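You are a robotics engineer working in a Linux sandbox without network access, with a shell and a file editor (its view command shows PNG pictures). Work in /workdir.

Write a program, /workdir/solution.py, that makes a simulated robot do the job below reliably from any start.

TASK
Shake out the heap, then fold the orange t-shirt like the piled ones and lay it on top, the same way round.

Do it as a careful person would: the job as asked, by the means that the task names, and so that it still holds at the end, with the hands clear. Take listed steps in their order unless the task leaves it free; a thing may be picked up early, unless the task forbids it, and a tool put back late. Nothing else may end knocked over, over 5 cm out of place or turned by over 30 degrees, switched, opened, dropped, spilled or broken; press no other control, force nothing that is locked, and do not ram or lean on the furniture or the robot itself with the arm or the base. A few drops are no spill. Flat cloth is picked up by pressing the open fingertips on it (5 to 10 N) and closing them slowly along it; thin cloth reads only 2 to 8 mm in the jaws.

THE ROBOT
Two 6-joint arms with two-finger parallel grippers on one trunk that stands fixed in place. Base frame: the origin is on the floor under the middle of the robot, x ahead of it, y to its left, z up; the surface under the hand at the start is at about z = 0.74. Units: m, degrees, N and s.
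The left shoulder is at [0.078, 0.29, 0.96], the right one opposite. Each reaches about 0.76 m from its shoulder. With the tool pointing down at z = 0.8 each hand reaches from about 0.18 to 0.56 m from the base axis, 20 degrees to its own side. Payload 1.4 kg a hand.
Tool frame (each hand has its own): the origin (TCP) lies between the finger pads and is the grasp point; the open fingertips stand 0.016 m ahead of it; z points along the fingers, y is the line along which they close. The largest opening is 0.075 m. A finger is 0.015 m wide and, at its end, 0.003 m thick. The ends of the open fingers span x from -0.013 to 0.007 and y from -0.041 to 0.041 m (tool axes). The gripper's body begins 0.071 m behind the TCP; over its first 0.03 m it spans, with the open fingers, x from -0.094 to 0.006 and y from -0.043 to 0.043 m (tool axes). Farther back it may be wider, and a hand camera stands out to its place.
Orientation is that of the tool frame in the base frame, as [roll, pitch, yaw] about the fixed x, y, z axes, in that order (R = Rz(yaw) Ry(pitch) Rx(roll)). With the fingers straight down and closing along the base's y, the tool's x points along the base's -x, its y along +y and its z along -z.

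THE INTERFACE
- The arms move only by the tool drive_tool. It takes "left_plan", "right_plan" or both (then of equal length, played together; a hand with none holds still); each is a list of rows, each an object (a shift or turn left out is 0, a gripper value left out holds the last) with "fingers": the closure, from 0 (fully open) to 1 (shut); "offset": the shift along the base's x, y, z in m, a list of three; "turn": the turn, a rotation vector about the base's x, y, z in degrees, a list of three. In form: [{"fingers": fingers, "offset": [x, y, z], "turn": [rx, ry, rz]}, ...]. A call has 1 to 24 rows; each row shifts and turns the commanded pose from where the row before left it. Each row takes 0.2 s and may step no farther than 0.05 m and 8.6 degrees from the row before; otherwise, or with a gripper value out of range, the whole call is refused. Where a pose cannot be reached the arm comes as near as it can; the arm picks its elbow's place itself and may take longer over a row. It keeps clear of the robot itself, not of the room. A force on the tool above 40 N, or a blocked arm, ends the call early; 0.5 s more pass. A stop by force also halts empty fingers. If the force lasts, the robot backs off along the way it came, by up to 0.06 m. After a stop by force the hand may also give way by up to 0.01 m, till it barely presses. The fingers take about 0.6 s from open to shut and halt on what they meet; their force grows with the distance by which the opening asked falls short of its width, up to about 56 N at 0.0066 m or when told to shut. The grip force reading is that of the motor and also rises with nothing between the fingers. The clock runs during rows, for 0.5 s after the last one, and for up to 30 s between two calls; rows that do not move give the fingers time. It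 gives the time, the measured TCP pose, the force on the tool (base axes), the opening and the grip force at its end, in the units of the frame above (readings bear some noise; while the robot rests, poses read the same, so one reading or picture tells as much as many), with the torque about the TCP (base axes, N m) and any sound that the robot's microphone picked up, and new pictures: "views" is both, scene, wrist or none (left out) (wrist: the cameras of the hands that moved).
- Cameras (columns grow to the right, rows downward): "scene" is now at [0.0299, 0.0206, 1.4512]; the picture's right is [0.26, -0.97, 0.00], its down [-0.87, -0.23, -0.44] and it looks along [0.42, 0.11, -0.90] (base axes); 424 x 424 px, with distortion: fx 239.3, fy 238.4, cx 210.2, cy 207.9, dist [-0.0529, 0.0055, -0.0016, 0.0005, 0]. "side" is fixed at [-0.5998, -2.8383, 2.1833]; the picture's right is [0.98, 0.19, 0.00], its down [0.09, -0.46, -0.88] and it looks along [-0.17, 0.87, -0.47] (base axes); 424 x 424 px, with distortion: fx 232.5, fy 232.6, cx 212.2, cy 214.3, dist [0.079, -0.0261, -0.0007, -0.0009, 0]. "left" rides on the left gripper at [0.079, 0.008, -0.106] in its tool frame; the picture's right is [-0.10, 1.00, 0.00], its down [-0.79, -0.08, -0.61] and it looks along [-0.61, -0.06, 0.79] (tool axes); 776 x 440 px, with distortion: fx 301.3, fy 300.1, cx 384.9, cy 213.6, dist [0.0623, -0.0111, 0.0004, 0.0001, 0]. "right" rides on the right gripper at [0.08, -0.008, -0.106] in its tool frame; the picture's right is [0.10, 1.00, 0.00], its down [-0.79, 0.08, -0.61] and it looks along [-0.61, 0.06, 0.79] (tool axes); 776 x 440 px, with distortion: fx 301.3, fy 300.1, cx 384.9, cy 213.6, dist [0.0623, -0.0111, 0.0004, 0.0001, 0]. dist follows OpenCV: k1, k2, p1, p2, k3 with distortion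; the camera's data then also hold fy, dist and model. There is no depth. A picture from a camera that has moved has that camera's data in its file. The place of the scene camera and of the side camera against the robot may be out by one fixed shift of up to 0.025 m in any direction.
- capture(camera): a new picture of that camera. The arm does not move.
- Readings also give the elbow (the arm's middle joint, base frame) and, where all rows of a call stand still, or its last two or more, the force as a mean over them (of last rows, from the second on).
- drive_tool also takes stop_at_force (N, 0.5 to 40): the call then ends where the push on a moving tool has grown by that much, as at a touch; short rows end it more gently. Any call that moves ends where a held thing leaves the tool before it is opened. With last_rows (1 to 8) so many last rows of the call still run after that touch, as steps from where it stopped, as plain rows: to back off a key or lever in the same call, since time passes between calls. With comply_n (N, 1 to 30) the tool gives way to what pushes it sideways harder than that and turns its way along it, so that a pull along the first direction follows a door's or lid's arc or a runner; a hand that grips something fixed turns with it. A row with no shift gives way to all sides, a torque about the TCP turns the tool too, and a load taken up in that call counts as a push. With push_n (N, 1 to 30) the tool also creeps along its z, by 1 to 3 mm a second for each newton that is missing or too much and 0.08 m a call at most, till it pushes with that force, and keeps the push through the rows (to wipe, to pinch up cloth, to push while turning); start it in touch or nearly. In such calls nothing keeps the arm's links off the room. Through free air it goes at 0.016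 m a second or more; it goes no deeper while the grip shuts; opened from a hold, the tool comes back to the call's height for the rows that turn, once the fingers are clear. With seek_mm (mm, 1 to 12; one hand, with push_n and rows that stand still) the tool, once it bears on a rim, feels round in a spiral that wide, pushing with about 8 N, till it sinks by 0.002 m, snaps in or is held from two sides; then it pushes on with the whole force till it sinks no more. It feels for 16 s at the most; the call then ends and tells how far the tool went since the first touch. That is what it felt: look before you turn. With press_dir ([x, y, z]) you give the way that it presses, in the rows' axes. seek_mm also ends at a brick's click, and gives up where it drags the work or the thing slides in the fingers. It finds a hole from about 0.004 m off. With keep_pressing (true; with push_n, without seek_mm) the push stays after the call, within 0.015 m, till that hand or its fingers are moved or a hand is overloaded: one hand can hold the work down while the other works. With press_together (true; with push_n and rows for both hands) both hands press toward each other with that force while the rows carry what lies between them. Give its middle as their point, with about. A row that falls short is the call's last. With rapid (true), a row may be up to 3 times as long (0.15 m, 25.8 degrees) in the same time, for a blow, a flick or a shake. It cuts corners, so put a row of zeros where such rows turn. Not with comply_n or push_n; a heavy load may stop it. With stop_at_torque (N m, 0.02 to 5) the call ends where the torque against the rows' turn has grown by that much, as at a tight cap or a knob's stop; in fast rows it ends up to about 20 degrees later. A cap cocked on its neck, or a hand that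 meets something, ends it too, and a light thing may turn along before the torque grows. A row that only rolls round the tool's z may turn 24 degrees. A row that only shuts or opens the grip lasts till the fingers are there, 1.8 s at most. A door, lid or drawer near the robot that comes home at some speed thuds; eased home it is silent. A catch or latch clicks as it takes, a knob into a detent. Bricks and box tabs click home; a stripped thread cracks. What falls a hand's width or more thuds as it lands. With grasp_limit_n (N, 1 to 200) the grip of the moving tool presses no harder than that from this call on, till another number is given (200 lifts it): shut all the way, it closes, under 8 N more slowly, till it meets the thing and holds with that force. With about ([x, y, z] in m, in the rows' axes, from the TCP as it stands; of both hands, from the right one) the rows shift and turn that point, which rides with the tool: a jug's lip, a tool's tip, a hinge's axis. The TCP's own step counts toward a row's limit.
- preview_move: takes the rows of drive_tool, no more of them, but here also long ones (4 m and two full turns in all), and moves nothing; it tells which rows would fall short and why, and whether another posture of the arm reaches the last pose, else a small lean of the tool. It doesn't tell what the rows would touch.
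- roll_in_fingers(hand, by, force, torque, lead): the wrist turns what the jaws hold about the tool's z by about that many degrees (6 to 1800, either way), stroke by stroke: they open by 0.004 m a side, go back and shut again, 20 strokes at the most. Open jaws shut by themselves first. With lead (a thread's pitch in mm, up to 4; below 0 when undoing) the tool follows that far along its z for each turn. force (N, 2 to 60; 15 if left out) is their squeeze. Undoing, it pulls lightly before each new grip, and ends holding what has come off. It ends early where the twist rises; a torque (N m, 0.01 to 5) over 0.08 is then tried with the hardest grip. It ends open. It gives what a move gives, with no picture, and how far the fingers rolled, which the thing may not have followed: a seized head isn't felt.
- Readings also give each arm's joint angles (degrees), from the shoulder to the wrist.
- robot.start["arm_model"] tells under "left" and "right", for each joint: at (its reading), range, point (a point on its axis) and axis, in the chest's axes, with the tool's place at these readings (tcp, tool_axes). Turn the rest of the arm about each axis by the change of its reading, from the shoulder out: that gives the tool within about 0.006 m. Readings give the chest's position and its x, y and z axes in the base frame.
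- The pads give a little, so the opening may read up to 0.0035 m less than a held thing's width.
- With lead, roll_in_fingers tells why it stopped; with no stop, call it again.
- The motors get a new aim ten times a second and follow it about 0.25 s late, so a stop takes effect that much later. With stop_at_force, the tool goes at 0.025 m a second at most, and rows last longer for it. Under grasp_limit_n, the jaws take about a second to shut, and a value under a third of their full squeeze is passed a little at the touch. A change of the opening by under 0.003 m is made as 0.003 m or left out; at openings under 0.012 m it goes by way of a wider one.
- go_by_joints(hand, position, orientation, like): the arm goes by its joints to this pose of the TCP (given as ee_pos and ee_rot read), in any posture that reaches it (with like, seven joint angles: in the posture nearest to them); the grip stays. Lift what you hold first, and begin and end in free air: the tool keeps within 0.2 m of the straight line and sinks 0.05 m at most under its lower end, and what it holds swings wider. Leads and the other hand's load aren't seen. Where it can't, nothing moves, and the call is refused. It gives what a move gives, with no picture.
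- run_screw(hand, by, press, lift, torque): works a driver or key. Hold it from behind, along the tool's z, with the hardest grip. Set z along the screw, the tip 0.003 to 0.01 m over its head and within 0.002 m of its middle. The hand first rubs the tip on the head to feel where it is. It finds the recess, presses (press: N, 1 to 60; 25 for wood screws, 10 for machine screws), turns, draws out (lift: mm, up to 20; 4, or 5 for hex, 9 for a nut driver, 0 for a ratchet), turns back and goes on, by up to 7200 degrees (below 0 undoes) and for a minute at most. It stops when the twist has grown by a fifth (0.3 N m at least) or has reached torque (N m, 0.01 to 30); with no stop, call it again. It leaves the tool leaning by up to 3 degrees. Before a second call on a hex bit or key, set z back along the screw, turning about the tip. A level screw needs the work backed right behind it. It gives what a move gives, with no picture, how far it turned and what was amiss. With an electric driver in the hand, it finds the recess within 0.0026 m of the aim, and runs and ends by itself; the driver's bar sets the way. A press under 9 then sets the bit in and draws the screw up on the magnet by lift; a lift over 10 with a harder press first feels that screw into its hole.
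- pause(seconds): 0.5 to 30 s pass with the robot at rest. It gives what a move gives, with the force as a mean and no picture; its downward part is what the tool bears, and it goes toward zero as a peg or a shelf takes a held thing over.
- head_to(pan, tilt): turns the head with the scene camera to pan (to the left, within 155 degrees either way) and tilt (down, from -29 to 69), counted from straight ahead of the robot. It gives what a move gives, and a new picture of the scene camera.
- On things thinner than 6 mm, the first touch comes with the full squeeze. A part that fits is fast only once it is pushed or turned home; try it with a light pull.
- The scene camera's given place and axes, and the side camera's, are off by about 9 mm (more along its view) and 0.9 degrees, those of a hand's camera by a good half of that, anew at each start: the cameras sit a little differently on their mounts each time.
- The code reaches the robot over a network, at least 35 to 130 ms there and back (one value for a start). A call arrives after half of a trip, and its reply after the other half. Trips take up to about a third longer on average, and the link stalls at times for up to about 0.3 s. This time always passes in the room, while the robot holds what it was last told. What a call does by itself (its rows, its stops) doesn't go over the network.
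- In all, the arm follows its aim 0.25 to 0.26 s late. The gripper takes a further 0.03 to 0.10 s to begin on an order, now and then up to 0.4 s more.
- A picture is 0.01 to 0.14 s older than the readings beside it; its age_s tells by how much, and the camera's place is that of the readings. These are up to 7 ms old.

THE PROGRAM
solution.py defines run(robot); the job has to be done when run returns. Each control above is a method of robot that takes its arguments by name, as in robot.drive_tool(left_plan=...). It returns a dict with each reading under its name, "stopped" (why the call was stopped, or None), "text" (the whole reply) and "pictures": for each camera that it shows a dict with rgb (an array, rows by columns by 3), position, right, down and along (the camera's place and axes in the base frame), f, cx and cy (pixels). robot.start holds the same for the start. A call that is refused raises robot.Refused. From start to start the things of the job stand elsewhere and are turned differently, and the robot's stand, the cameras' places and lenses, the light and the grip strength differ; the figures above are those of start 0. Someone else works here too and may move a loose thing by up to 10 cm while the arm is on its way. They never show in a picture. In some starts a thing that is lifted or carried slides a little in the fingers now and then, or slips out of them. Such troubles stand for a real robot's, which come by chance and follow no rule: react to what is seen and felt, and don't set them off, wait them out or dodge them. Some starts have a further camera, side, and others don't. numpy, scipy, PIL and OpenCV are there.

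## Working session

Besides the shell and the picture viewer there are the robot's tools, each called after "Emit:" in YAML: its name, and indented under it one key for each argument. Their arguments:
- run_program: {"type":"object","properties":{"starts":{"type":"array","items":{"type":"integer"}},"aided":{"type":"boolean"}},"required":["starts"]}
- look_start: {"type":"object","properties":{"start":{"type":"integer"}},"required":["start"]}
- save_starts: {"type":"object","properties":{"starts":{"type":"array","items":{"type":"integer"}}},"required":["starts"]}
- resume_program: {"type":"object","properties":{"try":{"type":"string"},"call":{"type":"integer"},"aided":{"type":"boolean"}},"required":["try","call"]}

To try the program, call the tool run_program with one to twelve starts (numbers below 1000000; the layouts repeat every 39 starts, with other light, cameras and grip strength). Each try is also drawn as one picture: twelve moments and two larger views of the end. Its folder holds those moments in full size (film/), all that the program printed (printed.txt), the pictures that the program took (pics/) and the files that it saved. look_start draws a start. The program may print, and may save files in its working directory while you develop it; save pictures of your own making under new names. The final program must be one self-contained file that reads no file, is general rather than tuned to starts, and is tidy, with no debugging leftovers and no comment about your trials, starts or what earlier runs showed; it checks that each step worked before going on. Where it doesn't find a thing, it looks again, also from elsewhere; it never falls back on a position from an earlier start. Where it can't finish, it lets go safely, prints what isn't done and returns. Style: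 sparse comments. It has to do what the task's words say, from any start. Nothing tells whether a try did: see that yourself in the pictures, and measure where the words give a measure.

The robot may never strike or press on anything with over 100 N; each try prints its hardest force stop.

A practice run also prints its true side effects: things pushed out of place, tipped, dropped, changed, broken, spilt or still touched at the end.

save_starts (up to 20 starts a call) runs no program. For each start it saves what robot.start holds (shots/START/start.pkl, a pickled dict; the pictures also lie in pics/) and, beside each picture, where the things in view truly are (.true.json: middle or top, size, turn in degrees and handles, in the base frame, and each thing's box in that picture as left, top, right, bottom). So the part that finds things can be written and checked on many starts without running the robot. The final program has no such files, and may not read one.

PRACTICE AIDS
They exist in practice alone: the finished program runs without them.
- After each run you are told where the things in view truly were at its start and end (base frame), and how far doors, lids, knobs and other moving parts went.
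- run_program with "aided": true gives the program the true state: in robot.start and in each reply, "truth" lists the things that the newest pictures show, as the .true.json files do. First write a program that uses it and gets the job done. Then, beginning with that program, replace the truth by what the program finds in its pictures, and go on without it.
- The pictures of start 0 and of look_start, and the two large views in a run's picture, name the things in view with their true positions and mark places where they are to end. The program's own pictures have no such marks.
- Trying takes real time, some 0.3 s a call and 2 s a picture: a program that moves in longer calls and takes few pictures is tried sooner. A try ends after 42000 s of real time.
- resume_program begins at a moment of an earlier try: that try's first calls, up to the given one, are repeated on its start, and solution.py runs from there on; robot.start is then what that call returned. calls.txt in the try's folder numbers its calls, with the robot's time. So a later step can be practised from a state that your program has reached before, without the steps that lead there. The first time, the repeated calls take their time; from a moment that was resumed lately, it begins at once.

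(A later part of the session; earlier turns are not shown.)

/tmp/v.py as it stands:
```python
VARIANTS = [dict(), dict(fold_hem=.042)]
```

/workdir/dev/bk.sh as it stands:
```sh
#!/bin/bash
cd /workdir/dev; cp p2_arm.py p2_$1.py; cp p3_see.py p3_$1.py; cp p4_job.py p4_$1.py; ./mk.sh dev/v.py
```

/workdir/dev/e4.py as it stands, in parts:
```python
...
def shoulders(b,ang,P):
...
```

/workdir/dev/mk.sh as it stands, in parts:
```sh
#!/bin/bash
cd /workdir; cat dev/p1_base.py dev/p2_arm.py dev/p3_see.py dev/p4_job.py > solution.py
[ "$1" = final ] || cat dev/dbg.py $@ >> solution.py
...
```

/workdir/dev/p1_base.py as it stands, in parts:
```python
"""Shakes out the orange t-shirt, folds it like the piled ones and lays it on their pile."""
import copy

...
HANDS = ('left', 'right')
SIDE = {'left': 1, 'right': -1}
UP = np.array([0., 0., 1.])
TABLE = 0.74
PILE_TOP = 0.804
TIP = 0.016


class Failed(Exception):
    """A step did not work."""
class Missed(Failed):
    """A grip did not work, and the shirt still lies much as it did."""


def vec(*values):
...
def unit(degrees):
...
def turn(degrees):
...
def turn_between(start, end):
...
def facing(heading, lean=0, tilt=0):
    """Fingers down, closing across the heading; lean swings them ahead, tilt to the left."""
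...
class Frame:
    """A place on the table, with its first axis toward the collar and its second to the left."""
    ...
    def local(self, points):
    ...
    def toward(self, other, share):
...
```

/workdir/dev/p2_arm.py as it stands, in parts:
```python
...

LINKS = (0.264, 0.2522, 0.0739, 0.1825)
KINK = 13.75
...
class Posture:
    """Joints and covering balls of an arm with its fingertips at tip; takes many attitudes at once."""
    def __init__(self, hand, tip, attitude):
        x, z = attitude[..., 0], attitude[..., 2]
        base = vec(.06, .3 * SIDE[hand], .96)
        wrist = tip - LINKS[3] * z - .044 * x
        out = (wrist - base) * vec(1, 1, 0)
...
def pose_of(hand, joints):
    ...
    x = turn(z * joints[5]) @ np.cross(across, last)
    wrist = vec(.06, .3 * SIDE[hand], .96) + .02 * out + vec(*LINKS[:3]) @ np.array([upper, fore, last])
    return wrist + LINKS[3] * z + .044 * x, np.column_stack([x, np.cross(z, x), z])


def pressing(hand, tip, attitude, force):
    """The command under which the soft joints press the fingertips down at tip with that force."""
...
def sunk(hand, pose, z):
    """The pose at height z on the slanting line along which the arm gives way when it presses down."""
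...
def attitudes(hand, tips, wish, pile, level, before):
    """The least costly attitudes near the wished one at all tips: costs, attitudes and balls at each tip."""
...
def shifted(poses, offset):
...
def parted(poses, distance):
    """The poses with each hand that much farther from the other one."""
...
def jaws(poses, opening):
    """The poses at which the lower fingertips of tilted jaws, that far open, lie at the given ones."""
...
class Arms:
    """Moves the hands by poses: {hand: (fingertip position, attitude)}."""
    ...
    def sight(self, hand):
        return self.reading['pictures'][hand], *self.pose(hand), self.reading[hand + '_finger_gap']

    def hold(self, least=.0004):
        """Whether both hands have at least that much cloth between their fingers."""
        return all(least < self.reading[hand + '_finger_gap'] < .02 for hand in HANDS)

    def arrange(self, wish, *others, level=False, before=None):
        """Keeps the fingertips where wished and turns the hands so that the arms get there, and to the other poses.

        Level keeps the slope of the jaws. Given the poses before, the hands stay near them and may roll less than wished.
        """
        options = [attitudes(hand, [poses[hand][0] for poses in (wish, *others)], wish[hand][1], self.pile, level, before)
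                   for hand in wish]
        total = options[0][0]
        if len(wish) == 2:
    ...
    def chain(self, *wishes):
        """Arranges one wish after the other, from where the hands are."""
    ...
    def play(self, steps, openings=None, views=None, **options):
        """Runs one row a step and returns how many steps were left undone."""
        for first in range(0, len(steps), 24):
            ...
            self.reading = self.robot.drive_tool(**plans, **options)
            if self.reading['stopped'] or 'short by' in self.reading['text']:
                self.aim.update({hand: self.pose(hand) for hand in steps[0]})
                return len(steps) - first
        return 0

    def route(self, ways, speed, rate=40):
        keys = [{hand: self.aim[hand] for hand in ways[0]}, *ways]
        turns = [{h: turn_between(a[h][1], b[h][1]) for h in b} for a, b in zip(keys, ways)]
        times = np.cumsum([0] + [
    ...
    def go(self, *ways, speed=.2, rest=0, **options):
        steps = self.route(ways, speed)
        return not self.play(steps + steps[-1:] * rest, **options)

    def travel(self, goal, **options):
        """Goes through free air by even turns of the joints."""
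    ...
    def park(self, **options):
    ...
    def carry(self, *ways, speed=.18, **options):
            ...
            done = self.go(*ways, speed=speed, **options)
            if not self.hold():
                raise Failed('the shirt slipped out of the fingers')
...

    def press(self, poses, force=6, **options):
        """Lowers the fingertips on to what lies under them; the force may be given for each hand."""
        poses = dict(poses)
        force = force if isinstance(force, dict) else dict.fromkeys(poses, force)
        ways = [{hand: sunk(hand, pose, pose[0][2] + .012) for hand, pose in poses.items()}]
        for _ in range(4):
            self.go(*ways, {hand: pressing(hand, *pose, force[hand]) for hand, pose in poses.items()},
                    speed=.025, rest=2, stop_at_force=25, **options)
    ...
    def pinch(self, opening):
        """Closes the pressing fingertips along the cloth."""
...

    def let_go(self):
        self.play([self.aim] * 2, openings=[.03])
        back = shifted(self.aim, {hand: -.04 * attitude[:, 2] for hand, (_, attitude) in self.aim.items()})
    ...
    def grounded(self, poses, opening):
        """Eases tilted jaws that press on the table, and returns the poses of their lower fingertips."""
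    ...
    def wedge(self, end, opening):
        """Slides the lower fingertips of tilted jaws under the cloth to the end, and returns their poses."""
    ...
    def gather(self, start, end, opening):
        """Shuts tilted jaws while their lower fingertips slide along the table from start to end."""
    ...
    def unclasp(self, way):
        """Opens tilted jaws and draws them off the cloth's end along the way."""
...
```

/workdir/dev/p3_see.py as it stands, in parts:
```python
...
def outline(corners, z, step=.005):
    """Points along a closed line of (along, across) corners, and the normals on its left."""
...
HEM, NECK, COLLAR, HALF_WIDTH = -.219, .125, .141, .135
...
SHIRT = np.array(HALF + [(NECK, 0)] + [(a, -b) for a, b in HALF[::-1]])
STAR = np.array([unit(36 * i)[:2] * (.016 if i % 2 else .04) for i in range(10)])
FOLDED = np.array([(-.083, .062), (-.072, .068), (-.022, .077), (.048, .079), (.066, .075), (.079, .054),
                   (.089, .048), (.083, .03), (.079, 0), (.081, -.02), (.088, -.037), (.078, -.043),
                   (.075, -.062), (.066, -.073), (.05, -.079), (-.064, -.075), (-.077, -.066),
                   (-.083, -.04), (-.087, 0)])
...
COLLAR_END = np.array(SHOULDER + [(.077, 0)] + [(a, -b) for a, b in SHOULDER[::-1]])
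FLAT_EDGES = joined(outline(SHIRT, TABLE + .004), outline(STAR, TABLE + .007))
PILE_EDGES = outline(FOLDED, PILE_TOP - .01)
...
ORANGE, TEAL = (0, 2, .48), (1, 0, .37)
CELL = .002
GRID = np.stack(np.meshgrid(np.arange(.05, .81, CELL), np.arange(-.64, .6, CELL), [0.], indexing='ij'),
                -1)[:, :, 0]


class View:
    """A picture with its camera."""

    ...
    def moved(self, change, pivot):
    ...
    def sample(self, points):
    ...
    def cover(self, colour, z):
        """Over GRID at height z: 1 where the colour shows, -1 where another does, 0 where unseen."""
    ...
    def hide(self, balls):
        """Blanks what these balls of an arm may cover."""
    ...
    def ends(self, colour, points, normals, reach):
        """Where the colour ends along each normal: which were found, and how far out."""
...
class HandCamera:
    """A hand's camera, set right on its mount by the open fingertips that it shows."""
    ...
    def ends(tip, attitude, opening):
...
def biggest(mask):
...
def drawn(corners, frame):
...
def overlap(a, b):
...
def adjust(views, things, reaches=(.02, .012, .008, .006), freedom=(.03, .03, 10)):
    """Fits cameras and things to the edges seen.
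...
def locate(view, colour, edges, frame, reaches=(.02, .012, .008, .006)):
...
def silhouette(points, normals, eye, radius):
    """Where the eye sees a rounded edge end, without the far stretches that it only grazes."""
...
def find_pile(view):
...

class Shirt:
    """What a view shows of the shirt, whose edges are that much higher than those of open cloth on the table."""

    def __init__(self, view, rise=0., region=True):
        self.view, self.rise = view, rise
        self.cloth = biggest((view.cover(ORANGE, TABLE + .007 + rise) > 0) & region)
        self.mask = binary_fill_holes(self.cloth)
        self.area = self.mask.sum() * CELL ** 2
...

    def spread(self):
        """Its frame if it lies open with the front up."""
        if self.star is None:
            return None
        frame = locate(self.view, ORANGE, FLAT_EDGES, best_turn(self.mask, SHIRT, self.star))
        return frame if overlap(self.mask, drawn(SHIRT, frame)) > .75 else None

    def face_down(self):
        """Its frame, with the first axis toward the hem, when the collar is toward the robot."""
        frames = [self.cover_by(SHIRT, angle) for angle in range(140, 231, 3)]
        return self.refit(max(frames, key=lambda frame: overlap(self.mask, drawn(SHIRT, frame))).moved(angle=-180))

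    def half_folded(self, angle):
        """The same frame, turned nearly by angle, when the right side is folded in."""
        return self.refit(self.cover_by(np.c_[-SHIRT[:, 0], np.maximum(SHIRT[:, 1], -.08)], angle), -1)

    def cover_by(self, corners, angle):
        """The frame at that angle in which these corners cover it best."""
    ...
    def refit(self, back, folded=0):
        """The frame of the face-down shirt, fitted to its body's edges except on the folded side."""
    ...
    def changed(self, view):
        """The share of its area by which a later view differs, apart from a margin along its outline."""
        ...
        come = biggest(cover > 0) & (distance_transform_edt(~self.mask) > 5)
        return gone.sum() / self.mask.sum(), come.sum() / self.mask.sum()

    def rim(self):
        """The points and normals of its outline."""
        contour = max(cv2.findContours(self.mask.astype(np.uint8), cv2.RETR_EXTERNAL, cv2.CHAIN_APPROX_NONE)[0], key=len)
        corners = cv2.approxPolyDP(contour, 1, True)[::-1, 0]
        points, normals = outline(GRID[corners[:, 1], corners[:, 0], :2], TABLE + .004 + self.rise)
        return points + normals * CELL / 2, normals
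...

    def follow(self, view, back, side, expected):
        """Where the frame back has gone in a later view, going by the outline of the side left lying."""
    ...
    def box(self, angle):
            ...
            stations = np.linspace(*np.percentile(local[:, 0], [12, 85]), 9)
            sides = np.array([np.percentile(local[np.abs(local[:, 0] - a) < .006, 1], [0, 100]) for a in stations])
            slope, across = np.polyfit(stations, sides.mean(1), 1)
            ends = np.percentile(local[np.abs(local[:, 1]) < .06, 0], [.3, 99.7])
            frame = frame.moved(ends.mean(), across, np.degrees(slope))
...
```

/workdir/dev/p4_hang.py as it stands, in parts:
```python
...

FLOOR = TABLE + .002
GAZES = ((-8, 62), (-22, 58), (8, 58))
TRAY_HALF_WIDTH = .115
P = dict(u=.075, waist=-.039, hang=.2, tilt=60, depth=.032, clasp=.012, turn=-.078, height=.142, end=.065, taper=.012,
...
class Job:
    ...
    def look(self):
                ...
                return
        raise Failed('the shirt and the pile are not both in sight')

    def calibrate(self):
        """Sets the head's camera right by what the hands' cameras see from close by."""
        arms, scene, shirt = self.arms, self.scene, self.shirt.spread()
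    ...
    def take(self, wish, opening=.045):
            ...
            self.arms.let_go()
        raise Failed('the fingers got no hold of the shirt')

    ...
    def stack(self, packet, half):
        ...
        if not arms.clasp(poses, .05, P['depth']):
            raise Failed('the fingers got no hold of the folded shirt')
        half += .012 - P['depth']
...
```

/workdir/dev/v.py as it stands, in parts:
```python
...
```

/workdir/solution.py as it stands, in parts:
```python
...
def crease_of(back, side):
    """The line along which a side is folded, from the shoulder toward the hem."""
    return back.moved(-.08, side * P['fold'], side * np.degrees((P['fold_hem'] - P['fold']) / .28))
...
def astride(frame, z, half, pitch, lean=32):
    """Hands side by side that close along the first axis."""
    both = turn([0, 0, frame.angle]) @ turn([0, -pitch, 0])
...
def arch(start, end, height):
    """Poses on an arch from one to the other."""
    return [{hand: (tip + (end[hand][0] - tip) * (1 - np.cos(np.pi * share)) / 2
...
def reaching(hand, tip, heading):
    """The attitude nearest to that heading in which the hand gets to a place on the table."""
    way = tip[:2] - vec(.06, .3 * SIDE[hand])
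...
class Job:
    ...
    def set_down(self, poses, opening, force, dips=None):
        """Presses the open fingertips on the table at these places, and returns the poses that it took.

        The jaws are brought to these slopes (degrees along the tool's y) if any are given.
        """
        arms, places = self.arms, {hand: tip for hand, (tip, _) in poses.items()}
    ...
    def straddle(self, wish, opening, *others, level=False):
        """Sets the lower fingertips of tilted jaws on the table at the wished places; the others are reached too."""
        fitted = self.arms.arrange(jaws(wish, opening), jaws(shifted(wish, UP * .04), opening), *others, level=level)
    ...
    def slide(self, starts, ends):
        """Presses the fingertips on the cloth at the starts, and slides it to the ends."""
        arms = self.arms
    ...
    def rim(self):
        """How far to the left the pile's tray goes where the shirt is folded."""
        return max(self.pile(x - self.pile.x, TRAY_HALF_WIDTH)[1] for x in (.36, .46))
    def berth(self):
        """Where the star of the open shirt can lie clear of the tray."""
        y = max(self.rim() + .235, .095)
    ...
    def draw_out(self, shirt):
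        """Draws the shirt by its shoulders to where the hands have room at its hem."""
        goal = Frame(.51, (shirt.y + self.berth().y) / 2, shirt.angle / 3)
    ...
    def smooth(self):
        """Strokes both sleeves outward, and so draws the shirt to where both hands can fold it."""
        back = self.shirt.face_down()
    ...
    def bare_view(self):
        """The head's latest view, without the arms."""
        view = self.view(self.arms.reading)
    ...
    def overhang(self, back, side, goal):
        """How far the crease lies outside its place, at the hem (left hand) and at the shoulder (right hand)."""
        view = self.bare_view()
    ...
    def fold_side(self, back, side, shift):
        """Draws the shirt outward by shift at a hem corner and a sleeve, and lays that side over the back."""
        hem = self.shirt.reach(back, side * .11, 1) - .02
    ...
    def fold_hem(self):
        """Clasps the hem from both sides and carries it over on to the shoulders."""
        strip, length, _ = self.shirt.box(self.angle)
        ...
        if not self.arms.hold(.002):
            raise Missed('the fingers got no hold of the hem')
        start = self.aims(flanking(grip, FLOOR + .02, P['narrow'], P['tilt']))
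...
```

```bash
cd /workdir/dev && python3 - <<'E'
import re
s=open('p1_base.py').read()
s=s.replace('''TIP = 0.016
''','''FLOOR = TABLE + .002
TIP = 0.016
''')
s=s.replace('''    """A grip did not work, and the shirt still lies much as it did."""''','''    """A grip did not work, and the shirt has not been lifted."""''')
open('p1_base.py','w').write(s)

s=open('p2_arm.py').read()
s=s.replace('''LINKS = (0.264''','''BASES = {hand: vec(.06, .3 * SIDE[hand], .96) for hand in HANDS}
LINKS = (0.264''')
s=s.replace('''        x, z = attitude[..., 0], attitude[..., 2]
        base = vec(.06, .3 * SIDE[hand], .96)
''','''        base, x, z = BASES[hand], attitude[..., 0], attitude[..., 2]
''')
s=s.replace("wrist = vec(.06, .3 * SIDE[hand], .96) + .02","wrist = BASES[hand] + .02")
s=s.replace('''    def hold(self, least=.0004):
        """Whether both hands have at least that much cloth between their fingers."""
        return all(least < self.reading[hand + '_finger_gap'] < .02 for hand in HANDS)
''','''    def holding(self, least=.0004):
        """Whether each hand has at least that much cloth between its fingers."""
        return [least < self.reading[hand + '_finger_gap'] < .02 for hand in HANDS]
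''')
s=s.replace("if not self.hold():","if not all(self.holding()):")
s=s.replace('''        """Keeps the fingertips where wished and turns the hands so that the arms get there, and to the other poses.

        Level keeps the slope of the jaws. Given the poses before, the hands stay near them and may roll less than wished.
        """
        options = [attitudes(hand, [poses[hand][0] for poses in (wish, *others)], wish[hand][1], self.pile, level, before)
                   for hand in wish]
''','''        """Keeps the fingertips where wished and turns the hands so that the arms get there, and to the others.

        Level keeps the slope of the jaws. Given the poses before, the hands stay near them.
        """
        options = [attitudes(hand, [poses[hand][0] for poses in (wish, *others)], attitude, self.pile, level, before)
                   for hand, (_, attitude) in wish.items()]
''')
s=s.replace('''        """Lowers the fingertips on to what lies under them; the force may be given for each hand."""
        poses = dict(poses)
        force = force if isinstance(force, dict) else dict.fromkeys(poses, force)
''','''        """Lowers the fingertips on to what lies under them, till they press with about that force."""
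        poses = dict(poses)
''')
s=s.replace("def press(self, poses, force=6, **options)","def press(self, poses, force, **options)").replace("force[hand]","force")
s=s.replace('''    def route(self, ways, speed, rate=40):
''','''    def route(self, ways, speed, rate=40):
        """Steps of one row each along the ways, at that speed and turning rate."""
''')
s=s.replace('''        """Runs one row a step and returns how many steps were left undone."""''','''        """Runs one row a step and returns whether all were done."""''')
s=s.replace('''            if self.reading['stopped'] or 'short by' in self.reading['text']:
                self.aim.update({hand: self.pose(hand) for hand in steps[0]})
                return len(steps) - first
        return 0
''','''            if self.reading['stopped'] or 'short by' in self.reading['text']:
                self.aim.update({hand: self.pose(hand) for hand in steps[0]})
                return False
        return True
''')
s=s.replace("return not self.play(steps + steps[-1:] * rest","return self.play(steps + steps[-1:] * rest")
s=s.replace('''            self.go(*ways, {hand: pressing(hand, *pose, force) for hand, pose in poses.items()},
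                    speed=.025, rest=2, stop_at_force=25, **options)
            if self.reading['stopped'] or 'short by' in self.reading['text']:
                raise''','''            if not self.go(*ways, {hand: pressing(hand, *pose, force) for hand, pose in poses.items()},
                           speed=.025, rest=2, stop_at_force=25, **options):
                raise''')
s=s.replace('''    def let_go(self):
''','''    def ease(self):
        """Takes any pressure off the fingertips."""
        self.go({hand: (self.pose(hand)[0] + UP * .008, self.aim[hand][1]) for hand in HANDS}, speed=.05)

    def let_go(self):
''')
open('p2_arm.py','w').write(s)

s=open('p3_see.py').read()
s=s.replace('''STAR = np.array(''','''BACK = SHIRT * (-1, 1)
HALVED = np.maximum(BACK, (-1, -.08))
STAR = np.array(''')
s=s.replace('''                -1)[:, :, 0]

''','''                -1)[:, :, 0]
# The ways in which the shirt can lie.
HEAP, FACE_UP, FACE_DOWN, ONE_SIDE_IN, STRIP, PACKET, PILED = range(7)

''',1)
s=s.replace('''class Shirt:
    """What a view shows of the shirt, whose edges are that much higher than those of open cloth on the table."""

    def __init__(self, view, rise=0., region=True):
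        self.view, self.rise = view, rise
        self.cloth = biggest((view.cover(ORANGE, TABLE + .007 + rise) > 0) & region)
''','''def find_star(view, pile):
    """Where the star of the shirt on the pile lies in the pile's frame, or None if it does not show."""
    z = PILE_TOP + .031
    rgb, orange = view.sample(GRID + UP * z), (view.cover(ORANGE, z) > 0) & drawn(1.2 * FOLDED, pile)
    if not orange.any():
        return None
    seen = np.where(orange, -1., rgb[..., 2] > .6 * np.median(rgb[orange, 0]))

    def pattern(frame):
        return 2. * drawn(.95 * STAR, frame) - drawn(1.4 * STAR, frame)

    star = pile(0, 0) + offset_between(pattern(pile), seen)
    found = pattern(Frame(*star[:2], pile.angle))
    return pile.local(star)[:2] if min(seen[found > 0].mean(), -seen[found < 0].mean()) > .25 else None


def collar_offset(view, pile):
    """How far to the left of the pile's middle the collar of the shirt on it lies."""
    points, normals = outline(COLLAR_END, PILE_TOP + .016)
    keep = points[:, 0] > .005
    edges = silhouette(points[keep], normals[keep], pile.local(view.position), .012)
    return pile.local(locate(view, ORANGE, edges, pile, (.04, .03, .02, .012))(.077, 0))[1] - .005


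class Shirt:
    """What a view shows of the shirt on the table."""

    def __init__(self, view):
        # The smaller its outline, the more layers it has and the higher its edges lie.
        area = biggest(view.cover(ORANGE, TABLE + .007) > 0).sum() * CELL ** 2
        self.view, self.rise = view, .013 if area < .035 else .005 if area < .056 else 0
        self.cloth = biggest(view.cover(ORANGE, TABLE + .007 + self.rise) > 0)
''')
s=s.replace('''    def spread(self):
        """Its frame if it lies open with the front up."""
''','''    def state(self, angle):
        """How it lies, if a folded body is turned nearly by angle."""
        if self.star is not None:
            return FACE_UP if self.spread() else HEAP
        if not self.rise:
            fit, state = max((overlap(self.mask, drawn(BACK, self.face_down())), FACE_DOWN),
                             (overlap(self.mask, drawn(HALVED, self.half_folded(angle))), ONE_SIDE_IN))
            return state if fit > .72 else HEAP
        _, length, width = self.box(angle)
        if self.area < .85 * 4 * length * width or not .05 < width < .095:
            return HEAP
        return STRIP if length > .145 else PACKET if .07 < length < .11 else HEAP

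    def spread(self):
        """Its frame if it lies open with the front up and the collar away from the robot."""
''')
s=s.replace("return frame if overlap(self.mask, drawn(SHIRT, frame)) > .75 else None","return frame if overlap(self.mask, drawn(SHIRT, frame)) > .75 and abs(frame.angle) < 50 else None")
s=s.replace('''        frames = [self.cover_by(SHIRT, angle) for angle in range(140, 231, 3)]
        return self.refit(max(frames, key=lambda frame: overlap(self.mask, drawn(SHIRT, frame))).moved(angle=-180))
''','''        frames = [self.cover_by(BACK, angle) for angle in range(-19, 30, 3)]
        return self.refit(max(frames, key=lambda frame: overlap(self.mask, drawn(BACK, frame))))
''')
s=s.replace("self.cover_by(np.c_[-SHIRT[:, 0], np.maximum(SHIRT[:, 1], -.08)], angle)","self.cover_by(HALVED, angle)")
s=s.replace("return gone.sum() / self.mask.sum(), come.sum() / self.mask.sum()","return max(gone.sum(), come.sum()) / self.mask.sum()")
s=s.replace('''        contour = max(cv2.findContours(self.mask.astype(np.uint8), cv2.RETR_EXTERNAL, cv2.CHAIN_APPROX_NONE)[0], key=len)
        corners = cv2.approxPolyDP(contour, 1, True)[::-1, 0]
''','''        contours, _ = cv2.findContours(self.mask.astype(np.uint8), cv2.RETR_EXTERNAL, cv2.CHAIN_APPROX_NONE)
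        corners = cv2.approxPolyDP(max(contours, key=len), 1, True)[::-1, 0]
''')
s=s.replace('''    def follow(self, view''','''    def widest(self, angle):
        """The frame midway between its two outermost points across that heading, and half their distance."""
        points, normals = self.rim()
        spots = points - normals * .015
        across = spots @ unit(angle + 90)
        left, right = spots[across.argmax()], spots[across.argmin()]
        x, y, _ = left - right
        return Frame(*(left + right)[:2] / 2, np.degrees(np.arctan2(-x, y))), np.hypot(x, y) / 2

    def follow(self, view''')
s=s.replace('''            sides = np.array([np.percentile(local[np.abs(local[:, 0] - a) < .006, 1], [0, 100]) for a in stations])
''','''            sides = np.array([np.percentile(local[np.abs(local[:, 0] - a) < .006, 1], [0, 100]) for a in stations])
''')
s=s.replace("ends = np.percentile(local[np.abs(local[:, 1]) < .06, 0], [.3, 99.7])","ends = np.percentile(local[np.abs(local[:, 1]) < .06, 0], [.3, 99.7])")
open('p3_see.py','w').write(s)
E
cat > p4_job.py <<'E'


# ---------------------------------------------------------------- the job

GAZES = ((-8, 62), (-22, 58), (8, 58))
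TRAY_HALF_WIDTH = .115
CREASE_AT_SHOULDER, CREASE_AT_HEM = .08, .053
PINCH_OPENING, HEM_OPENING, FOLD_OPENING = .04, .05, .056
INSET = .01
LEFT_REACH = .78
STAR_ON_PILE = -.017


def crease_of(back, side):
    """The line along which a side is folded, from the shoulder toward the hem."""
    slant = np.degrees((CREASE_AT_HEM - CREASE_AT_SHOULDER) / .28)
    return back.moved(-.08, side * CREASE_AT_SHOULDER, side * slant)


def pair(frame, z, half, pitch, attitude):
    """Both hands across the frame, half to each side and pitched together; attitude(side) is a hand's own."""
    both = turn([0, 0, frame.angle]) @ turn([0, -pitch, 0])
    return {hand: (frame(0, SIDE[hand] * half, z), both @ attitude(SIDE[hand])) for hand in HANDS}


def flanking(frame, z, half, pitch=0, tilt=60, roll=0):
    """Hands tilted in from the two sides, one finger over the other; roll turns an end over toward the robot."""
    return pair(frame, z, half, pitch, lambda side: facing(0, 0, -side * tilt) @ turn([0, 0, side * roll]))


def astride(frame, z, half, pitch):
    """Hands side by side that close along the first axis."""
    return pair(frame, z, half, pitch, lambda side: turn([-side * 32, 0, 0]) @ facing(-90))


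def arch(start, end, height):
    """Poses on an arch from one to the other."""
    return [{hand: (tip + (end[hand][0] - tip) * (1 - np.cos(np.pi * share)) / 2
                    + UP * height * np.sin(np.pi * share),
                    turn(turn_between(attitude, end[hand][1]) * share) @ attitude)
             for hand, (tip, attitude) in start.items()} for share in np.linspace(0, 1, 7)[1:]]


def reaching(hand, tip, heading):
    """The attitude nearest to that heading in which the hand gets to a place on the table."""
    way = (tip - BASES[hand])[:2]
    far = np.linalg.norm(way)
    return facing(np.interp(far, (.55, .7), (heading, np.degrees(np.arctan2(way[1], way[0])))),
                  np.interp(far, (.4, .55, .7), (5, 20, 48)))


def within_reach(frame, half):
    """The frame, drawn toward the left shoulder until the left hand gets to its place in it."""
    way = (frame(0, half) - BASES['left'])[:2]
    return Frame(*frame(0, 0)[:2] - way * max(1 - LEFT_REACH / np.linalg.norm(way), 0), frame.angle)


class Job:
    def __init__(self, robot):
        self.robot, self.arms = robot, Arms(robot)
        self.gaze, self.camera_shift, self.camera_turn = None, np.zeros(3), np.eye(3)
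        self.scene = self.shirt = self.pile = self.state = self.cameras = None
        self.bias, self.misses, self.angle = dict.fromkeys(HANDS, np.zeros(3)), 0, 0

    # -- looking

    def view(self, reading):
        view = View(reading['pictures']['scene'])
        view.position, view.axes = view.position + self.camera_shift, view.axes @ self.camera_turn
        return view

    def bare_view(self):
        """The head's latest view, without the arms."""
        view = self.view(self.arms.reading)
        for hand in HANDS:
            view.hide(Posture(hand, *self.arms.pose(hand)).balls)
        return view

    def see(self, scene):
        """Finds the shirt and the pile, and returns whether both show."""
        self.scene, self.shirt, pile = scene, Shirt(scene), find_pile(scene)
        if self.pile and scene.cover(ORANGE, PILE_TOP + .016)[drawn(FOLDED, self.pile)].mean() > 0:
            self.state = PILED
            return True
        if pile is None or self.shirt.area < .01:
            return False
        self.pile = self.arms.pile = pile
        self.state = self.shirt.state(self.angle)
        return True

    def look(self):
        self.arms.park()
        for gaze in GAZES:
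            reading = (self.robot.capture(camera='scene') if gaze == self.gaze
                       else self.robot.head_to(pan=gaze[0], tilt=gaze[1]))
            self.gaze = gaze
            if self.see(self.view(reading)):
                return
        raise Failed('the shirt and the pile are not both in sight')

    def calibrate(self):
        """Sets the head's camera right by what the hands' cameras see from close by."""
        arms, scene, shirt = self.arms, self.scene, self.shirt.spread()
        left = ((shirt(-.02, 0, .79), facing(shirt.angle, -10)) if shirt
                else (GRID[self.shirt.mask].mean(0) + UP * .84, facing(0, -10)))
        arms.travel(arms.arrange({'left': left, 'right': (self.pile(0, 0, .83), facing(self.pile.angle, -10))}),
                    rest=1, views='wrist')
        self.cameras = {hand: HandCamera(*arms.sight(hand)) for hand in HANDS}
        views = [(self.cameras[hand].view(*arms.sight(hand)), arms.pose(hand)[0], vec(.004, .004, .004, 3, 3, 3))
                 for hand in HANDS]
        shift = offset_between(scene.cover(ORANGE, TABLE + .005), views[0][0].cover(ORANGE, TABLE + .005))
        rough = scene.moved(np.r_[shift, 0, 0, 0], scene.position)
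        self.see(rough)
        things = [(ORANGE, FLAT_EDGES, self.shirt.spread()), (TEAL, PILE_EDGES, self.pile)]
        cameras, _ = adjust([(rough, rough.position, vec(.02, .02, .02, .7, .7, .7))] + views,
                            [thing for thing in things if thing[2]], (.025, .02, .012, .008, .006))
        self.camera_shift = cameras[0].position - scene.position
        self.camera_turn = scene.axes.T @ cameras[0].axes
        arms.go(arms.arrange(shifted(arms.aim, UP * .07)))

    def standing(self, hand):
        """The true pose of the pressing fingertips, going by the cloth's edges in the hand's picture."""
        picture, tip, attitude, opening = self.arms.sight(hand)
        view = self.cameras[hand].view(picture, tip, attitude, opening)
        true, agreement = self.shirt.align(view, jaws({hand: (tip, attitude)}, -opening)[hand][0])
        rotation = true.axes @ view.axes.T
        seen = true.position + rotation @ (tip - view.position)
        if agreement < .8 or np.linalg.norm(seen - tip) > .032:
            return vec(*(tip - self.bias[hand])[:2], seen[2]), attitude
        ray = (tip - view.position) / np.linalg.norm(tip - view.position)
        if self.state == PACKET and ray[2] > -.6:  # a grazing view of a thick edge tells no distance
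            level = ray * (1, 1, 0) / np.linalg.norm(ray[:2])
            seen -= level * (level @ (seen - tip))
        return seen, rotation @ attitude

    def overhang(self, back, side, goal):
        """How far the crease lies outside its place, at the hem (left hand) and at the shoulder (right hand)."""
        view = self.bare_view()
        crease, excess = crease_of(self.shirt.follow(view, back, side, goal), side), {}
        for hand, stretch in (('left', (.19, .27)), ('right', (-.02, .04))):
            points = np.array([crease(along, 0, TABLE + .012) for along in np.linspace(*stretch, 15)])
            found, offsets = view.ends(ORANGE, points, points * 0 + side * crease.axes[1], .04)
            excess[hand] = np.median(offsets[found]) if found.sum() > 3 else 0.
        return excess

    def landing(self):
        """How far ahead the shirt lies on the pile and its collar to the left, unless an arm hides it."""
        star = find_star(self.view(self.arms.reading), self.pile)
        return (0., 0.) if star is None else (star[0] - STAR_ON_PILE, collar_offset(self.bare_view(), self.pile))

    def tray_rim(self):
        """How far to the left the pile's tray goes where the shirt is folded."""
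        return max(self.pile(x - self.pile.x, TRAY_HALF_WIDTH)[1] for x in (.36, .46))

    def berth(self):
        """Where the star of the open shirt can lie clear of the tray."""
        y = max(self.tray_rim() + .235, .095)
        return Frame(np.interp(y, (.1, .15), (.4, .418)), y, 5)

    # -- handling

    def aims(self, wish):
        return self.arms.arrange(shifted(wish, self.bias))

    def carry(self, *wishes, **options):
        self.arms.carry(*map(self.aims, wishes), **options)

    def swing(self, *wishes, **options):
        """Carries with as little turning of the wrists as the wishes allow."""
        self.arms.carry(*self.arms.chain(*(shifted(wish, self.bias) for wish in wishes)), **options)

    def set_down(self, poses, opening, force, dips=None):
        """Presses the open fingertips on the table at these places, and returns the poses that it took.

        The jaws are brought to these slopes (degrees along the tool's y) if any are given.
        """
        arms, places = self.arms, {hand: tip for hand, (tip, _) in poses.items()}
        clear = UP * (.025 + 1.5 * self.shirt.rise)
        arms.travel(arms.arrange(shifted(parted(poses, .025), UP * .11)))
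        ways, self.bias = [shifted(poses, clear + UP * .005)], dict.fromkeys(HANDS, np.zeros(3))
        for tries in range(3):
            arms.go(*ways, openings=[opening])
            arms.press(poses, force, views='wrist' if tries else 'both')
            if not tries and self.shirt.changed(self.bare_view()) > .06:
                raise Missed('the shirt does not lie where it was seen')
            better, right = {}, True
            for hand, pose in poses.items():
                aim, attitude = sunk(hand, pose, arms.pose(hand)[0][2] - .001)
                tip, true = self.standing(hand)
                self.bias[hand] = arms.pose(hand)[0] - tip
                miss = (places[hand] - tip)[:2]
                slope = np.cross(UP, true[:, 1]) * (np.degrees(true[2, 1]) - dips[hand] if dips else 0)
                right &= np.linalg.norm(miss) < .005 and np.linalg.norm(slope) < 2
                better[hand] = aim + vec(*miss, 0), turn(slope) @ attitude
            if right or tries == 2:
                return poses
            poses, ways = better, [shifted(arms.aim, clear), shifted(better, clear - UP * .007)]

    def take(self, wish):
        """Pinches up the shirt at its edge with both hands, the outer fingers lower, and returns their poses."""
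        poses = self.arms.arrange(wish, shifted(wish, UP * .04), level=True)
        middle, dip = GRID[self.shirt.mask].mean(0), 1.5 + self.misses
        dips = {hand: dip * np.sign((middle - tip)[:2] @ attitude[:2, 1]) for hand, (tip, attitude) in poses.items()}
        self.set_down({hand: (tip, attitude @ turn([dips[hand] * attitude[2, 2], 0, 0]))
                       for hand, (tip, attitude) in poses.items()}, PINCH_OPENING, 6 + self.misses, dips)
        self.arms.pinch(PINCH_OPENING)
        if not all(self.arms.holding(.0009)):
            raise Missed('the fingers got no hold of the shirt')
        return poses

    def straddle(self, wish, opening, *others, level=False):
        """Sets the lower fingertips of tilted jaws on the table at the wished places; the others are reached too."""
        fitted = self.arms.arrange(jaws(wish, opening), jaws(shifted(wish, UP * .04), opening), *others, level=level)
        poses = jaws({hand: (wish[hand][0], fitted[hand][1]) for hand in HANDS}, opening)
        return self.arms.grounded(self.set_down(poses, opening, 3), opening)

    def slide(self, starts, ends):
        """Presses the fingertips on the cloth at the starts, and slides it to the ends."""
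        arms = self.arms
        first, last = (arms.arrange({hand: (tip + UP * .003, reaching(hand, tip, 0)) for hand, tip in tips.items()})
                       for tips in (starts, ends))
        arms.travel(arms.arrange(shifted(first, UP * .1)))
        arms.go(shifted(first, UP * .03), openings=[.015])
        arms.press(first, 3)
        arms.go({hand: pressing(hand, vec(*tip[:2], arms.pose(hand)[0][2]), attitude, 3)
                 for hand, (tip, attitude) in last.items()}, speed=.025, stop_at_force=25)
        arms.go(*(shifted({hand: arms.pose(hand) for hand in HANDS}, UP * rise) for rise in (.015, .1)), speed=.1)

    def put_down(self):
        """Lowers whatever the hands still hold on to the free table, and lets go."""
        arms = self.arms
        arms.ease()
        if any(arms.holding()):
            middle, ways = np.mean([tip for tip, _ in arms.aim.values()], 0), []
            if middle[1] < self.tray_rim() + .08:
                ways = [vec(*middle[:2], 1.05) - middle, self.berth()(0, 0, 1.05) - middle]
            ways.append(vec(*(ways[-1][:2] if ways else (0, 0)), min(FLOOR + .05 - middle[2], 0)))
            arms.go(*arms.chain(*(shifted(arms.aim, way) for way in ways)), speed=.1)
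        arms.let_go()

    # -- the steps

    def shake_out(self):
        """Lifts the shirt by its hem corners, or a heap by two far points, and shakes it out."""
        shirt = self.shirt.spread()
        if shirt and min(shirt(HEM, across)[0] for across in (-.125, .125)) < (.25 if self.misses else .27):
            self.draw_out(shirt)
            self.look()
            shirt = self.shirt.spread()
        grip, half = ((shirt.moved(HEM + .009), HALF_WIDTH - .011) if shirt
                      else self.shirt.widest((0, 25, -25, 0)[self.misses]))
        self.shake_and_lay(grip, max(half, .045))

    def draw_out(self, shirt):
        """Draws the shirt by its shoulders to where the hands have room at its hem."""
        goal = Frame(.51, (shirt.y + self.berth().y) / 2, shirt.angle / 3)
        self.slide(*({hand: frame(.06, SIDE[hand] * .1, FLOOR) for hand in HANDS} for frame in (shirt, goal)))

    def shake_and_lay(self, grip, half):
        """Shakes the hanging shirt and lays it face down, the collar toward the robot."""
        arms, place, length = self.arms, self.berth().moved(-COLLAR), COLLAR - HEM - .009

        def holding(frame, height, pitch, share=1., tilt=10, taut=.006):
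            headings = {1: 65 + 50 * share, -1: 115 - 50 * share}
            return pair(frame, FLOOR + height, half + taut, pitch,
                        lambda side: turn([-side * tilt, 0, 0]) @ facing(headings[side]))

        held = self.take(holding(grip, 0, 0, 0, 0, 0))
        self.carry(shifted(held, UP * .05 + grip.axes[0] * .01), holding(grip.moved(.06), .15, 10, .3),
                   holding(grip.moved(.1), .26, 30, .6), holding(place.moved(.08), length + .05, 45, .8), speed=.2)
        high = self.aims(holding(place.moved(.08), length + .08, 45, .8))
        low = shifted(high, -UP * .045)
        arms.play([high, low] * 3 + [low] * 2, rapid=True)
        self.carry(holding(place.moved(-.03), length + .025, 45, .8), speed=.12)
        self.carry(*(holding(place.moved(along), height, pitch) for along, height, pitch in (
            (-.02, length - .015, 45), (.05, length - .08, 35), (length - .16, .15, 15), (length - .07, .07, 5),
            (length - .01, .014, 5))), speed=.15)
        arms.play([arms.aim] * 2, openings=[.03])
        combed = shifted(arms.aim, {hand: vec(.035, SIDE[hand] * .035, 0) @ place.axes for hand in HANDS})
        arms.go(*(arms.arrange(shifted(parted(combed, out), UP * up)) for out, up in ((0, 0), (.01, .03), (.02, .1))),
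                speed=.1)

    def smooth(self):
        """Strokes both sleeves outward, and so draws the shirt to where both hands can fold it."""
        back = self.shirt.face_down()
        goal = Frame(min(back.x, .42), back.y, back.angle)
        self.slide({hand: back(*self.shirt.cuff(back, side) + (.003, -side * .022), FLOOR)
                    for hand, side in SIDE.items()},
                   {hand: goal(-.045, side * .205, FLOOR) for hand, side in SIDE.items()})

    def fold_right(self):
        back, rim = self.shirt.face_down(), self.tray_rim()
        self.fold_side(back, -1, max(back.y - max(rim + .15, np.clip(rim + .19, .055, .07)), 0))

    def fold_left(self):
        back = self.shirt.half_folded(self.angle)
        self.fold_side(back, 1, max(self.tray_rim() + .165 - back(-.08, 0)[1], 0))

    def fold_side(self, back, side, shift):
        """Draws the shirt outward by shift at a hem corner and a sleeve, and lays that side over the back."""
        hem = self.shirt.reach(back, side * .11, 1) - .02
        widest = .2 if side < 0 else np.clip(.26 - back(-.06, 0)[1], .15, .2)
        spots = {'left': vec(hem, self.shirt.edge(back, hem, side) - side * INSET),
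                 'right': self.shirt.shoulder(back, side, widest, INSET)}
        headings = {'left': back.angle, 'right': back.angle + (55 if side > 0 else -45)}
        held = self.take({hand: (back(*spot, FLOOR), reaching(hand, back(*spot), headings[hand]))
                          for hand, spot in spots.items()})
        goal = back.moved(0, side * shift)
        crease = crease_of(goal, side)
        places = {hand: crease.local(goal(*spot))[:2] * vec(1, side) for hand, spot in spots.items()}
        lengths = {hand: radius - (.047 if side > 0 and hand == 'right' else .035)
                   for hand, (_, radius) in places.items()}
        laid = {'left': turn(crease.axes[0] * side * 45) @ held['left'][1],
                'right': turn(-goal.axes[1] * 20) @ facing(goal.angle - side * 55)}
        sleeve_lift = (np.interp(goal(*spots['right'])[1] - self.tray_rim(), (-.04, -.01), (.06, 0))
                       + (.04 if side * shift > .01 else 0))

        def holding(out, up, share):
            poses = {}
            for hand, (along, radius) in places.items():
                radius = np.interp(out, (-1, 1), (lengths[hand], radius))
                height = .02 + max(up * radius, sleeve_lift if hand == 'right' and out >= 0 else 0)
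                poses[hand] = (crease(along, side * out * radius, FLOOR + height),
                               turn(turn_between(held[hand][1], laid[hand]) * share) @ held[hand][1])
            return poses

        self.carry(shifted(held, UP * .012), holding(1, 0, 0), holding(.6, .35, .15), holding(0, .65, .55),
                   holding(-.5, .4, .9), holding(-1, 0, 1), speed=.1, views='scene')
        for _ in range(3):
            excess = self.overhang(back, side, goal)
            if max(excess.values()) < .004:
                break
            for hand in HANDS:
                lengths[hand] = min(lengths[hand] + np.clip(1.8 * excess[hand], -.008, .04), .135)
            self.carry(holding(-1, 0, 1), speed=.05, views='scene')
        self.arms.let_go()
        self.angle = goal.angle

    def fold_hem(self):
        """Clasps the hem from both sides and carries it over on to the shoulders."""
        arms, (strip, length, _) = self.arms, self.shirt.box(self.angle)
        along = min(self.shirt.reach(strip, across, 1) for across in (-.04, .04)) - .018
        right, left = (self.shirt.edge(strip, along - .005, side) for side in (-1, 1))
        grip, half = strip.moved(along, (left + right) / 2), (left - right) / 2 + .012
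        wish = flanking(grip, FLOOR, half)
        start = self.straddle(wish, HEM_OPENING, jaws(shifted(parted(wish, .025 - half), UP * .005), .02))
        under = arms.wedge(parted(start, .04 - half), HEM_OPENING)
        arms.gather(under, parted(under, -.02), HEM_OPENING)
        if not all(arms.holding(.0012)):
            raise Missed('the fingers got no hold of the hem')
        start = self.aims(flanking(grip, FLOOR + .02, .018))
        over, laid = (self.aims(flanking(strip.moved(.046 - length), FLOOR + height, half, 15, 50, 112))
                      for height, half in ((.065, .018), (.04, .043)))
        arms.carry(start, *map(arms.arrange, arch(start, over, .068)), speed=.12)
        arms.carry(laid, speed=.04)
        arms.unclasp(-strip.axes[0] * .035 + UP * .004)
        self.angle = strip.angle

    def stack(self):
        """Lifts the folded shirt by its fold and lays it on the pile."""
        packet, length, _ = self.shirt.box(self.angle)
        right, left = (self.shirt.edge(packet, length - .03, side) for side in (-1, 1))
        grip, half = packet.moved(0, (left + right) / 2), max((left - right) / 2 - .027, .045)
        right, left = (self.shirt.reach(grip, side * half, 1) for side in (-1, 1))
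        grip = grip.moved((left + right) / 2, 0, np.degrees((right - left) / 2 / half)).moved(.01)
        start = self.straddle(astride(grip, FLOOR, half, -15 - 4 * self.misses), FOLD_OPENING, level=True)
        self.arms.gather(start, shifted(start, -grip.axes[0] * .037), FOLD_OPENING)
        if not all(self.arms.holding(.0052 - .001 * self.misses)):
            raise Missed('the fingers got no hold of the fold')
        half, high = half + .004, PILE_TOP + 2 * length + .005
        self.swing(*(astride(grip.moved(along), z, half, pitch) for along, z, pitch in (
            (-.045, FLOOR + .025, -10), (-.06, FLOOR + .08, -10), (-.105, FLOOR + .15, 0), (-.105, high, 10))),
            speed=.12, views='scene')
        pile = find_pile(self.view(self.arms.reading))
        if pile and np.linalg.norm(self.pile.local(pile(0, 0))) > .008:
            self.pile = self.arms.pile = pile
        self.drape(grip.moved(-.105), half, length, high)

    def drape(self, start, half, length, high):
        """Sets the hanging collar down on the pile and draws the fold back, so that the front comes up."""
        over, end, skew = within_reach(self.pile.moved(.065), half), self.pile.moved(.036 - length), 0
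        # Far out the left hand lies nearly level, and needs more room above the pile.
        low = PILE_TOP + np.interp(np.linalg.norm((end(0, half) - BASES['left'])[:2]), (.64, .72), (.028, .04))

        def holding(share, z):
            frame = over.toward(end, share)
            along_cloth = share * frame.axes[0] - (1 - share) * UP
            return shifted(astride(frame, z, half, 62 - 10 * share),
                           {hand: along_cloth * skew * SIDE[hand] for hand in HANDS})

        ways = [astride(start.toward(over, share), high, half, 10 + 52 * share) for share in (.25, .5, .75)]
        for tries_left in (2, 1, 0):
            down = [holding(0, high - .045), holding(.5, PILE_TOP + length - .006), holding(1, low)]
            self.swing(*ways, holding(0, high), speed=.13)
            self.swing(*down, speed=.08, views='scene')
            ahead, aside = self.landing()
            farther = within_reach(over.moved(np.clip(-ahead, 0, .02)), half)
            gain = over.local(farther(0, 0))[0]
            if gain < .013 and abs(aside) < .011 or not tries_left:
                break
            ways, over, end = down[1::-1], farther, end.moved(gain)
            skew = np.clip(skew + aside * half / .13, -.014, .014)
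        if ahead > .004:
            end = end.moved(-min(ahead, .02))
            self.swing(holding(1, low), speed=.04)
        self.arms.play([shifted(self.arms.aim, UP * rise) for rise in (0, .005, .01)], openings=[.03])
        self.arms.let_go()

    def attempt(self, step, result):
        """Takes the step, and takes it again as long as the shirt still lies as it did."""
        before = self.state
        for self.misses in range(4):
            try:
                step()
            except Missed:
                self.arms.ease()
                self.arms.let_go()
            self.look()
            if self.state == result:
                return
            if self.state != before:
                break
        raise Failed(f"the step '{step.__name__.replace('_', ' ')}' did not work")

    def flaws(self):
        """What is amiss with the shirt on the pile."""
        cells = self.pile.local(GRID[biggest(self.scene.cover(ORANGE, PILE_TOP + .02) > 0)])[:, :2]
        off = np.abs(np.percentile(cells, [.2, 99.8], axis=0) - (FOLDED.min(0), FOLDED.max(0))).max()
        return ([f"an edge of the shirt is {off * 100:.1f} cm off the pile's"] * int(off > .025)
                + ['its front does not show on top'] * (find_star(self.scene, self.pile) is None))

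    def do(self):
        """Does the job and returns what is amiss; a spoilt fold is shaken out and begun anew."""
        self.look()
        self.calibrate()
        self.look()
        for tries_left in (2, 1, 0):
            try:
                for step, result in ((self.shake_out, FACE_DOWN), (self.smooth, FACE_DOWN),
                                     (self.fold_right, ONE_SIDE_IN), (self.fold_left, STRIP),
                                     (self.fold_hem, PACKET), (self.stack, PILED)):
                    self.attempt(step, result)
                return self.flaws()
            except Failed:
                if not tries_left:
                    raise
                self.put_down()
                self.look()
                if self.state == PILED:
                    return self.flaws()

    def give_up(self):
        for step in (self.put_down, self.arms.park):
            with suppress(Failed, self.robot.Refused):
                step()


def run(robot):
    job = Job(robot)
    try:
        flaws = job.do()
    except (Failed, robot.Refused) as error:
        job.give_up()
        flaws = [f'the shirt is not folded and on the pile ({error})']
    for flaw in flaws:
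        print('Not done:', flaw)
E
sed -i 's/^import copy$/import copy\nfrom contextlib import suppress/' p1_base.py; cat dry.py
```

```text
import sys,os,pickle,json,numpy as np,traceback
from scipy.spatial.transform import Rotation as Rot
exec(''.join(open(f'/workdir/dev/{n}.py').read() for n in('p1_base','p2_arm','p3_see','p4_job')))
def tf(T):
    o=[t for t in T if 'orange' in t['name']][0]; c=np.array(o['own_corners']); hem=c[:2].mean(0); d=o['neck']-hem; a=np.degrees(np.arctan2(d[1],d[0]))
    p=[t for t in T if 'teal' in t['name']][0]
    return Frame(*hem[:2],a).moved(.219),Frame(*p['centre'][:2],p['yaw']+90)
Job.standing=lambda s,h:(vec(*s.wish[h][0][:2],s.arms.pose(h)[0][2]),s.wish[h][1],1)
d0=Job.set_down
def sd(s,w,*a): r=d0x(s,w,*a); s.bias=dict.fromkeys(HANDS,np.zeros(3)); return r
def d0x(s,w,*a): s.wish={h:(p[0]*vec(1,1,0)+UP*(.743+abs(p[1][2,1])*a[0]/2),p[1]) for h,p in w.items()}; return d0(s,w,*a)
Job.set_down=sd
class Fake:
    class Refused(Exception): pass
    def __init__(s,n):
        s.start=pickle.load(open(f'/workdir/shots/{n%39}/start.pkl','rb'))
        s.truth=json.load(open(f'/workdir/shots/{n%39}/pics/000_scene.true.json'))['things']
        s.r=dict(s.start,stopped=None,text=''); s.stats={}; s.pile=None
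        s.p={h:np.array(s.r[h+'_ee_pos']) for h in HANDS}
        s.R={h:Rot.from_euler('xyz',s.r[h+'_ee_rot'],degrees=True) for h in s.p}
    def drive_tool(s,left_plan=None,right_plan=None,rapid=False,**k):
        s.r=dict(s.r); st=traceback.extract_stack(); fr=[f for f in st if f.filename=='<string>']
        tag='%s:%d>%s'%(fr[0].name,fr[0].lineno,fr[1].name if len(fr)>2 else '')
        for i in range(len(left_plan or right_plan)):
            A={}
            for h,pl in(('left',left_plan),('right',right_plan)):
                if pl:
                    row=pl[i]; m=3 if rapid else 1
                    if np.linalg.norm(row['offset'])>.05*m or np.linalg.norm(row['turn'])>8.6*m: print('REFUSED',tag,row)
                    s.p[h]=s.p[h]+row['offset']; s.R[h]=Rot.from_rotvec(row['turn'],degrees=True)*s.R[h]
                    if 'fingers' in row: s.r[h+'_finger_gap']=round(max(.007,.075*(1-row['fingers'])),4)
                R=s.R[h].as_matrix(); tip=s.p[h]+TIP*R[:,2]; A[h]=a=Posture(h,tip,R)
                tr=a.clearance
                s.note(tag,'slack'+h[0],a.slack,-2); s.note(tag,'trunk'+h[0],tr*1e3,4)
                if 'travel' in [f.name for f in fr]: s.note(tag,'z'+h[0],(tip[2]-(.82 if np.linalg.norm(s.pile.local(tip)[:2])<.16 else .75))*1e3,8)
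                p=s.p[h].copy(); p[2]=max(p[2],.743-.016*R[2,2])
                s.r[h+'_ee_pos']=p.tolist(); s.r[h+'_ee_rot']=s.R[h].as_euler('xyz',degrees=True).tolist(); s.r[h+'_force']=[0,0,7]
            if os.environ.get('V') and min(a.slack for a in A.values())<-2: print(tag,{h:(s.p[h].round(3),a.joints.round()) for h,a in A.items() if a.slack<-2})
            s.note(tag,'gap',gaps(A['left'].balls[None],A['right'].balls[None])[0,0]*1e3,25)
        s.r['time']+=.5+.2*len(left_plan or right_plan)
        return s.r
    def note(s,tag,k,v,lim):
        if v<lim: d=s.stats.setdefault(tag,{}); d[k]=min(d.get(k,1e9),round(float(v)))
if __name__=='__main__':
  for n in (map(int,sys.argv[1:]) if sys.argv[1:] else range(20)):
    exec(open("/workdir/dev/v.py").readline()); P.update(VARIANTS[n//39%len(VARIANTS)]); r=Fake(n); j=Job(r); S,j.pile=tf(r.truth); r.pile=j.pile; a=j.arms; a.pile=j.pile; arrange=a.arrange; j.bare_view=lambda:0
    a.park()
    a.travel(arrange({'left': (S(-.02, 0, .79), facing(S.angle, -10)),'right': (j.pile(0, 0, .83), facing(j.pile.angle, -10))})); a.go(arrange(shifted(a.aim,UP*.07)))
    def shape(c,f): sh=Shirt.__new__(Shirt); sh.mask=drawn(c,f); sh.rise=0; sh.changed=lambda v:0; sh.spread=sh.face_down=lambda:f; sh.half_folded=lambda a:f; j.shirt=sh
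    shape(SHIRT,S)
    def look(): a.park(); shape(SHIRT,Frame(.51,(S.y+j.berth().y)/2,S.angle/3))
    j.look=look; j.overhang=lambda *a:dict(left=0,right=0); Q=[vec(0,0),vec(-.015,.02*(-1)**n)]; j.landing=Q.pop
    j.shake_out(); a.park(); S=j.berth().moved(.03); shape(SHIRT*(-1,.9),S); j.smooth(); a.park(); S=Frame(.41,S.y,S.angle); rim=j.rim(); shape(SHIRT*(-1,1),S)
    j.fold_right(); a.park(); G=S.moved(0,-max(S.y-max(rim+.15,np.clip(rim+.19,.055,.07)),0)); shape(SHIRT*(-1,1),G)
    j.fold_left(); a.park(); S=G.moved(0,max(rim+P['clear']-G(-.08,0)[1],0)); shape(np.c_[-SHIRT[:,0]*.94-.008,SHIRT[:,1].clip(-.06,.06)],S)
    j.fold_hem(); a.park(); shape(np.c_[(-SHIRT[:,0]).clip(-1,.045),SHIRT[:,1].clip(-.075,.075)],S); j.stack(); a.park()
    print(n,'t %.0f'%(r.r['time']),r.stats)
```

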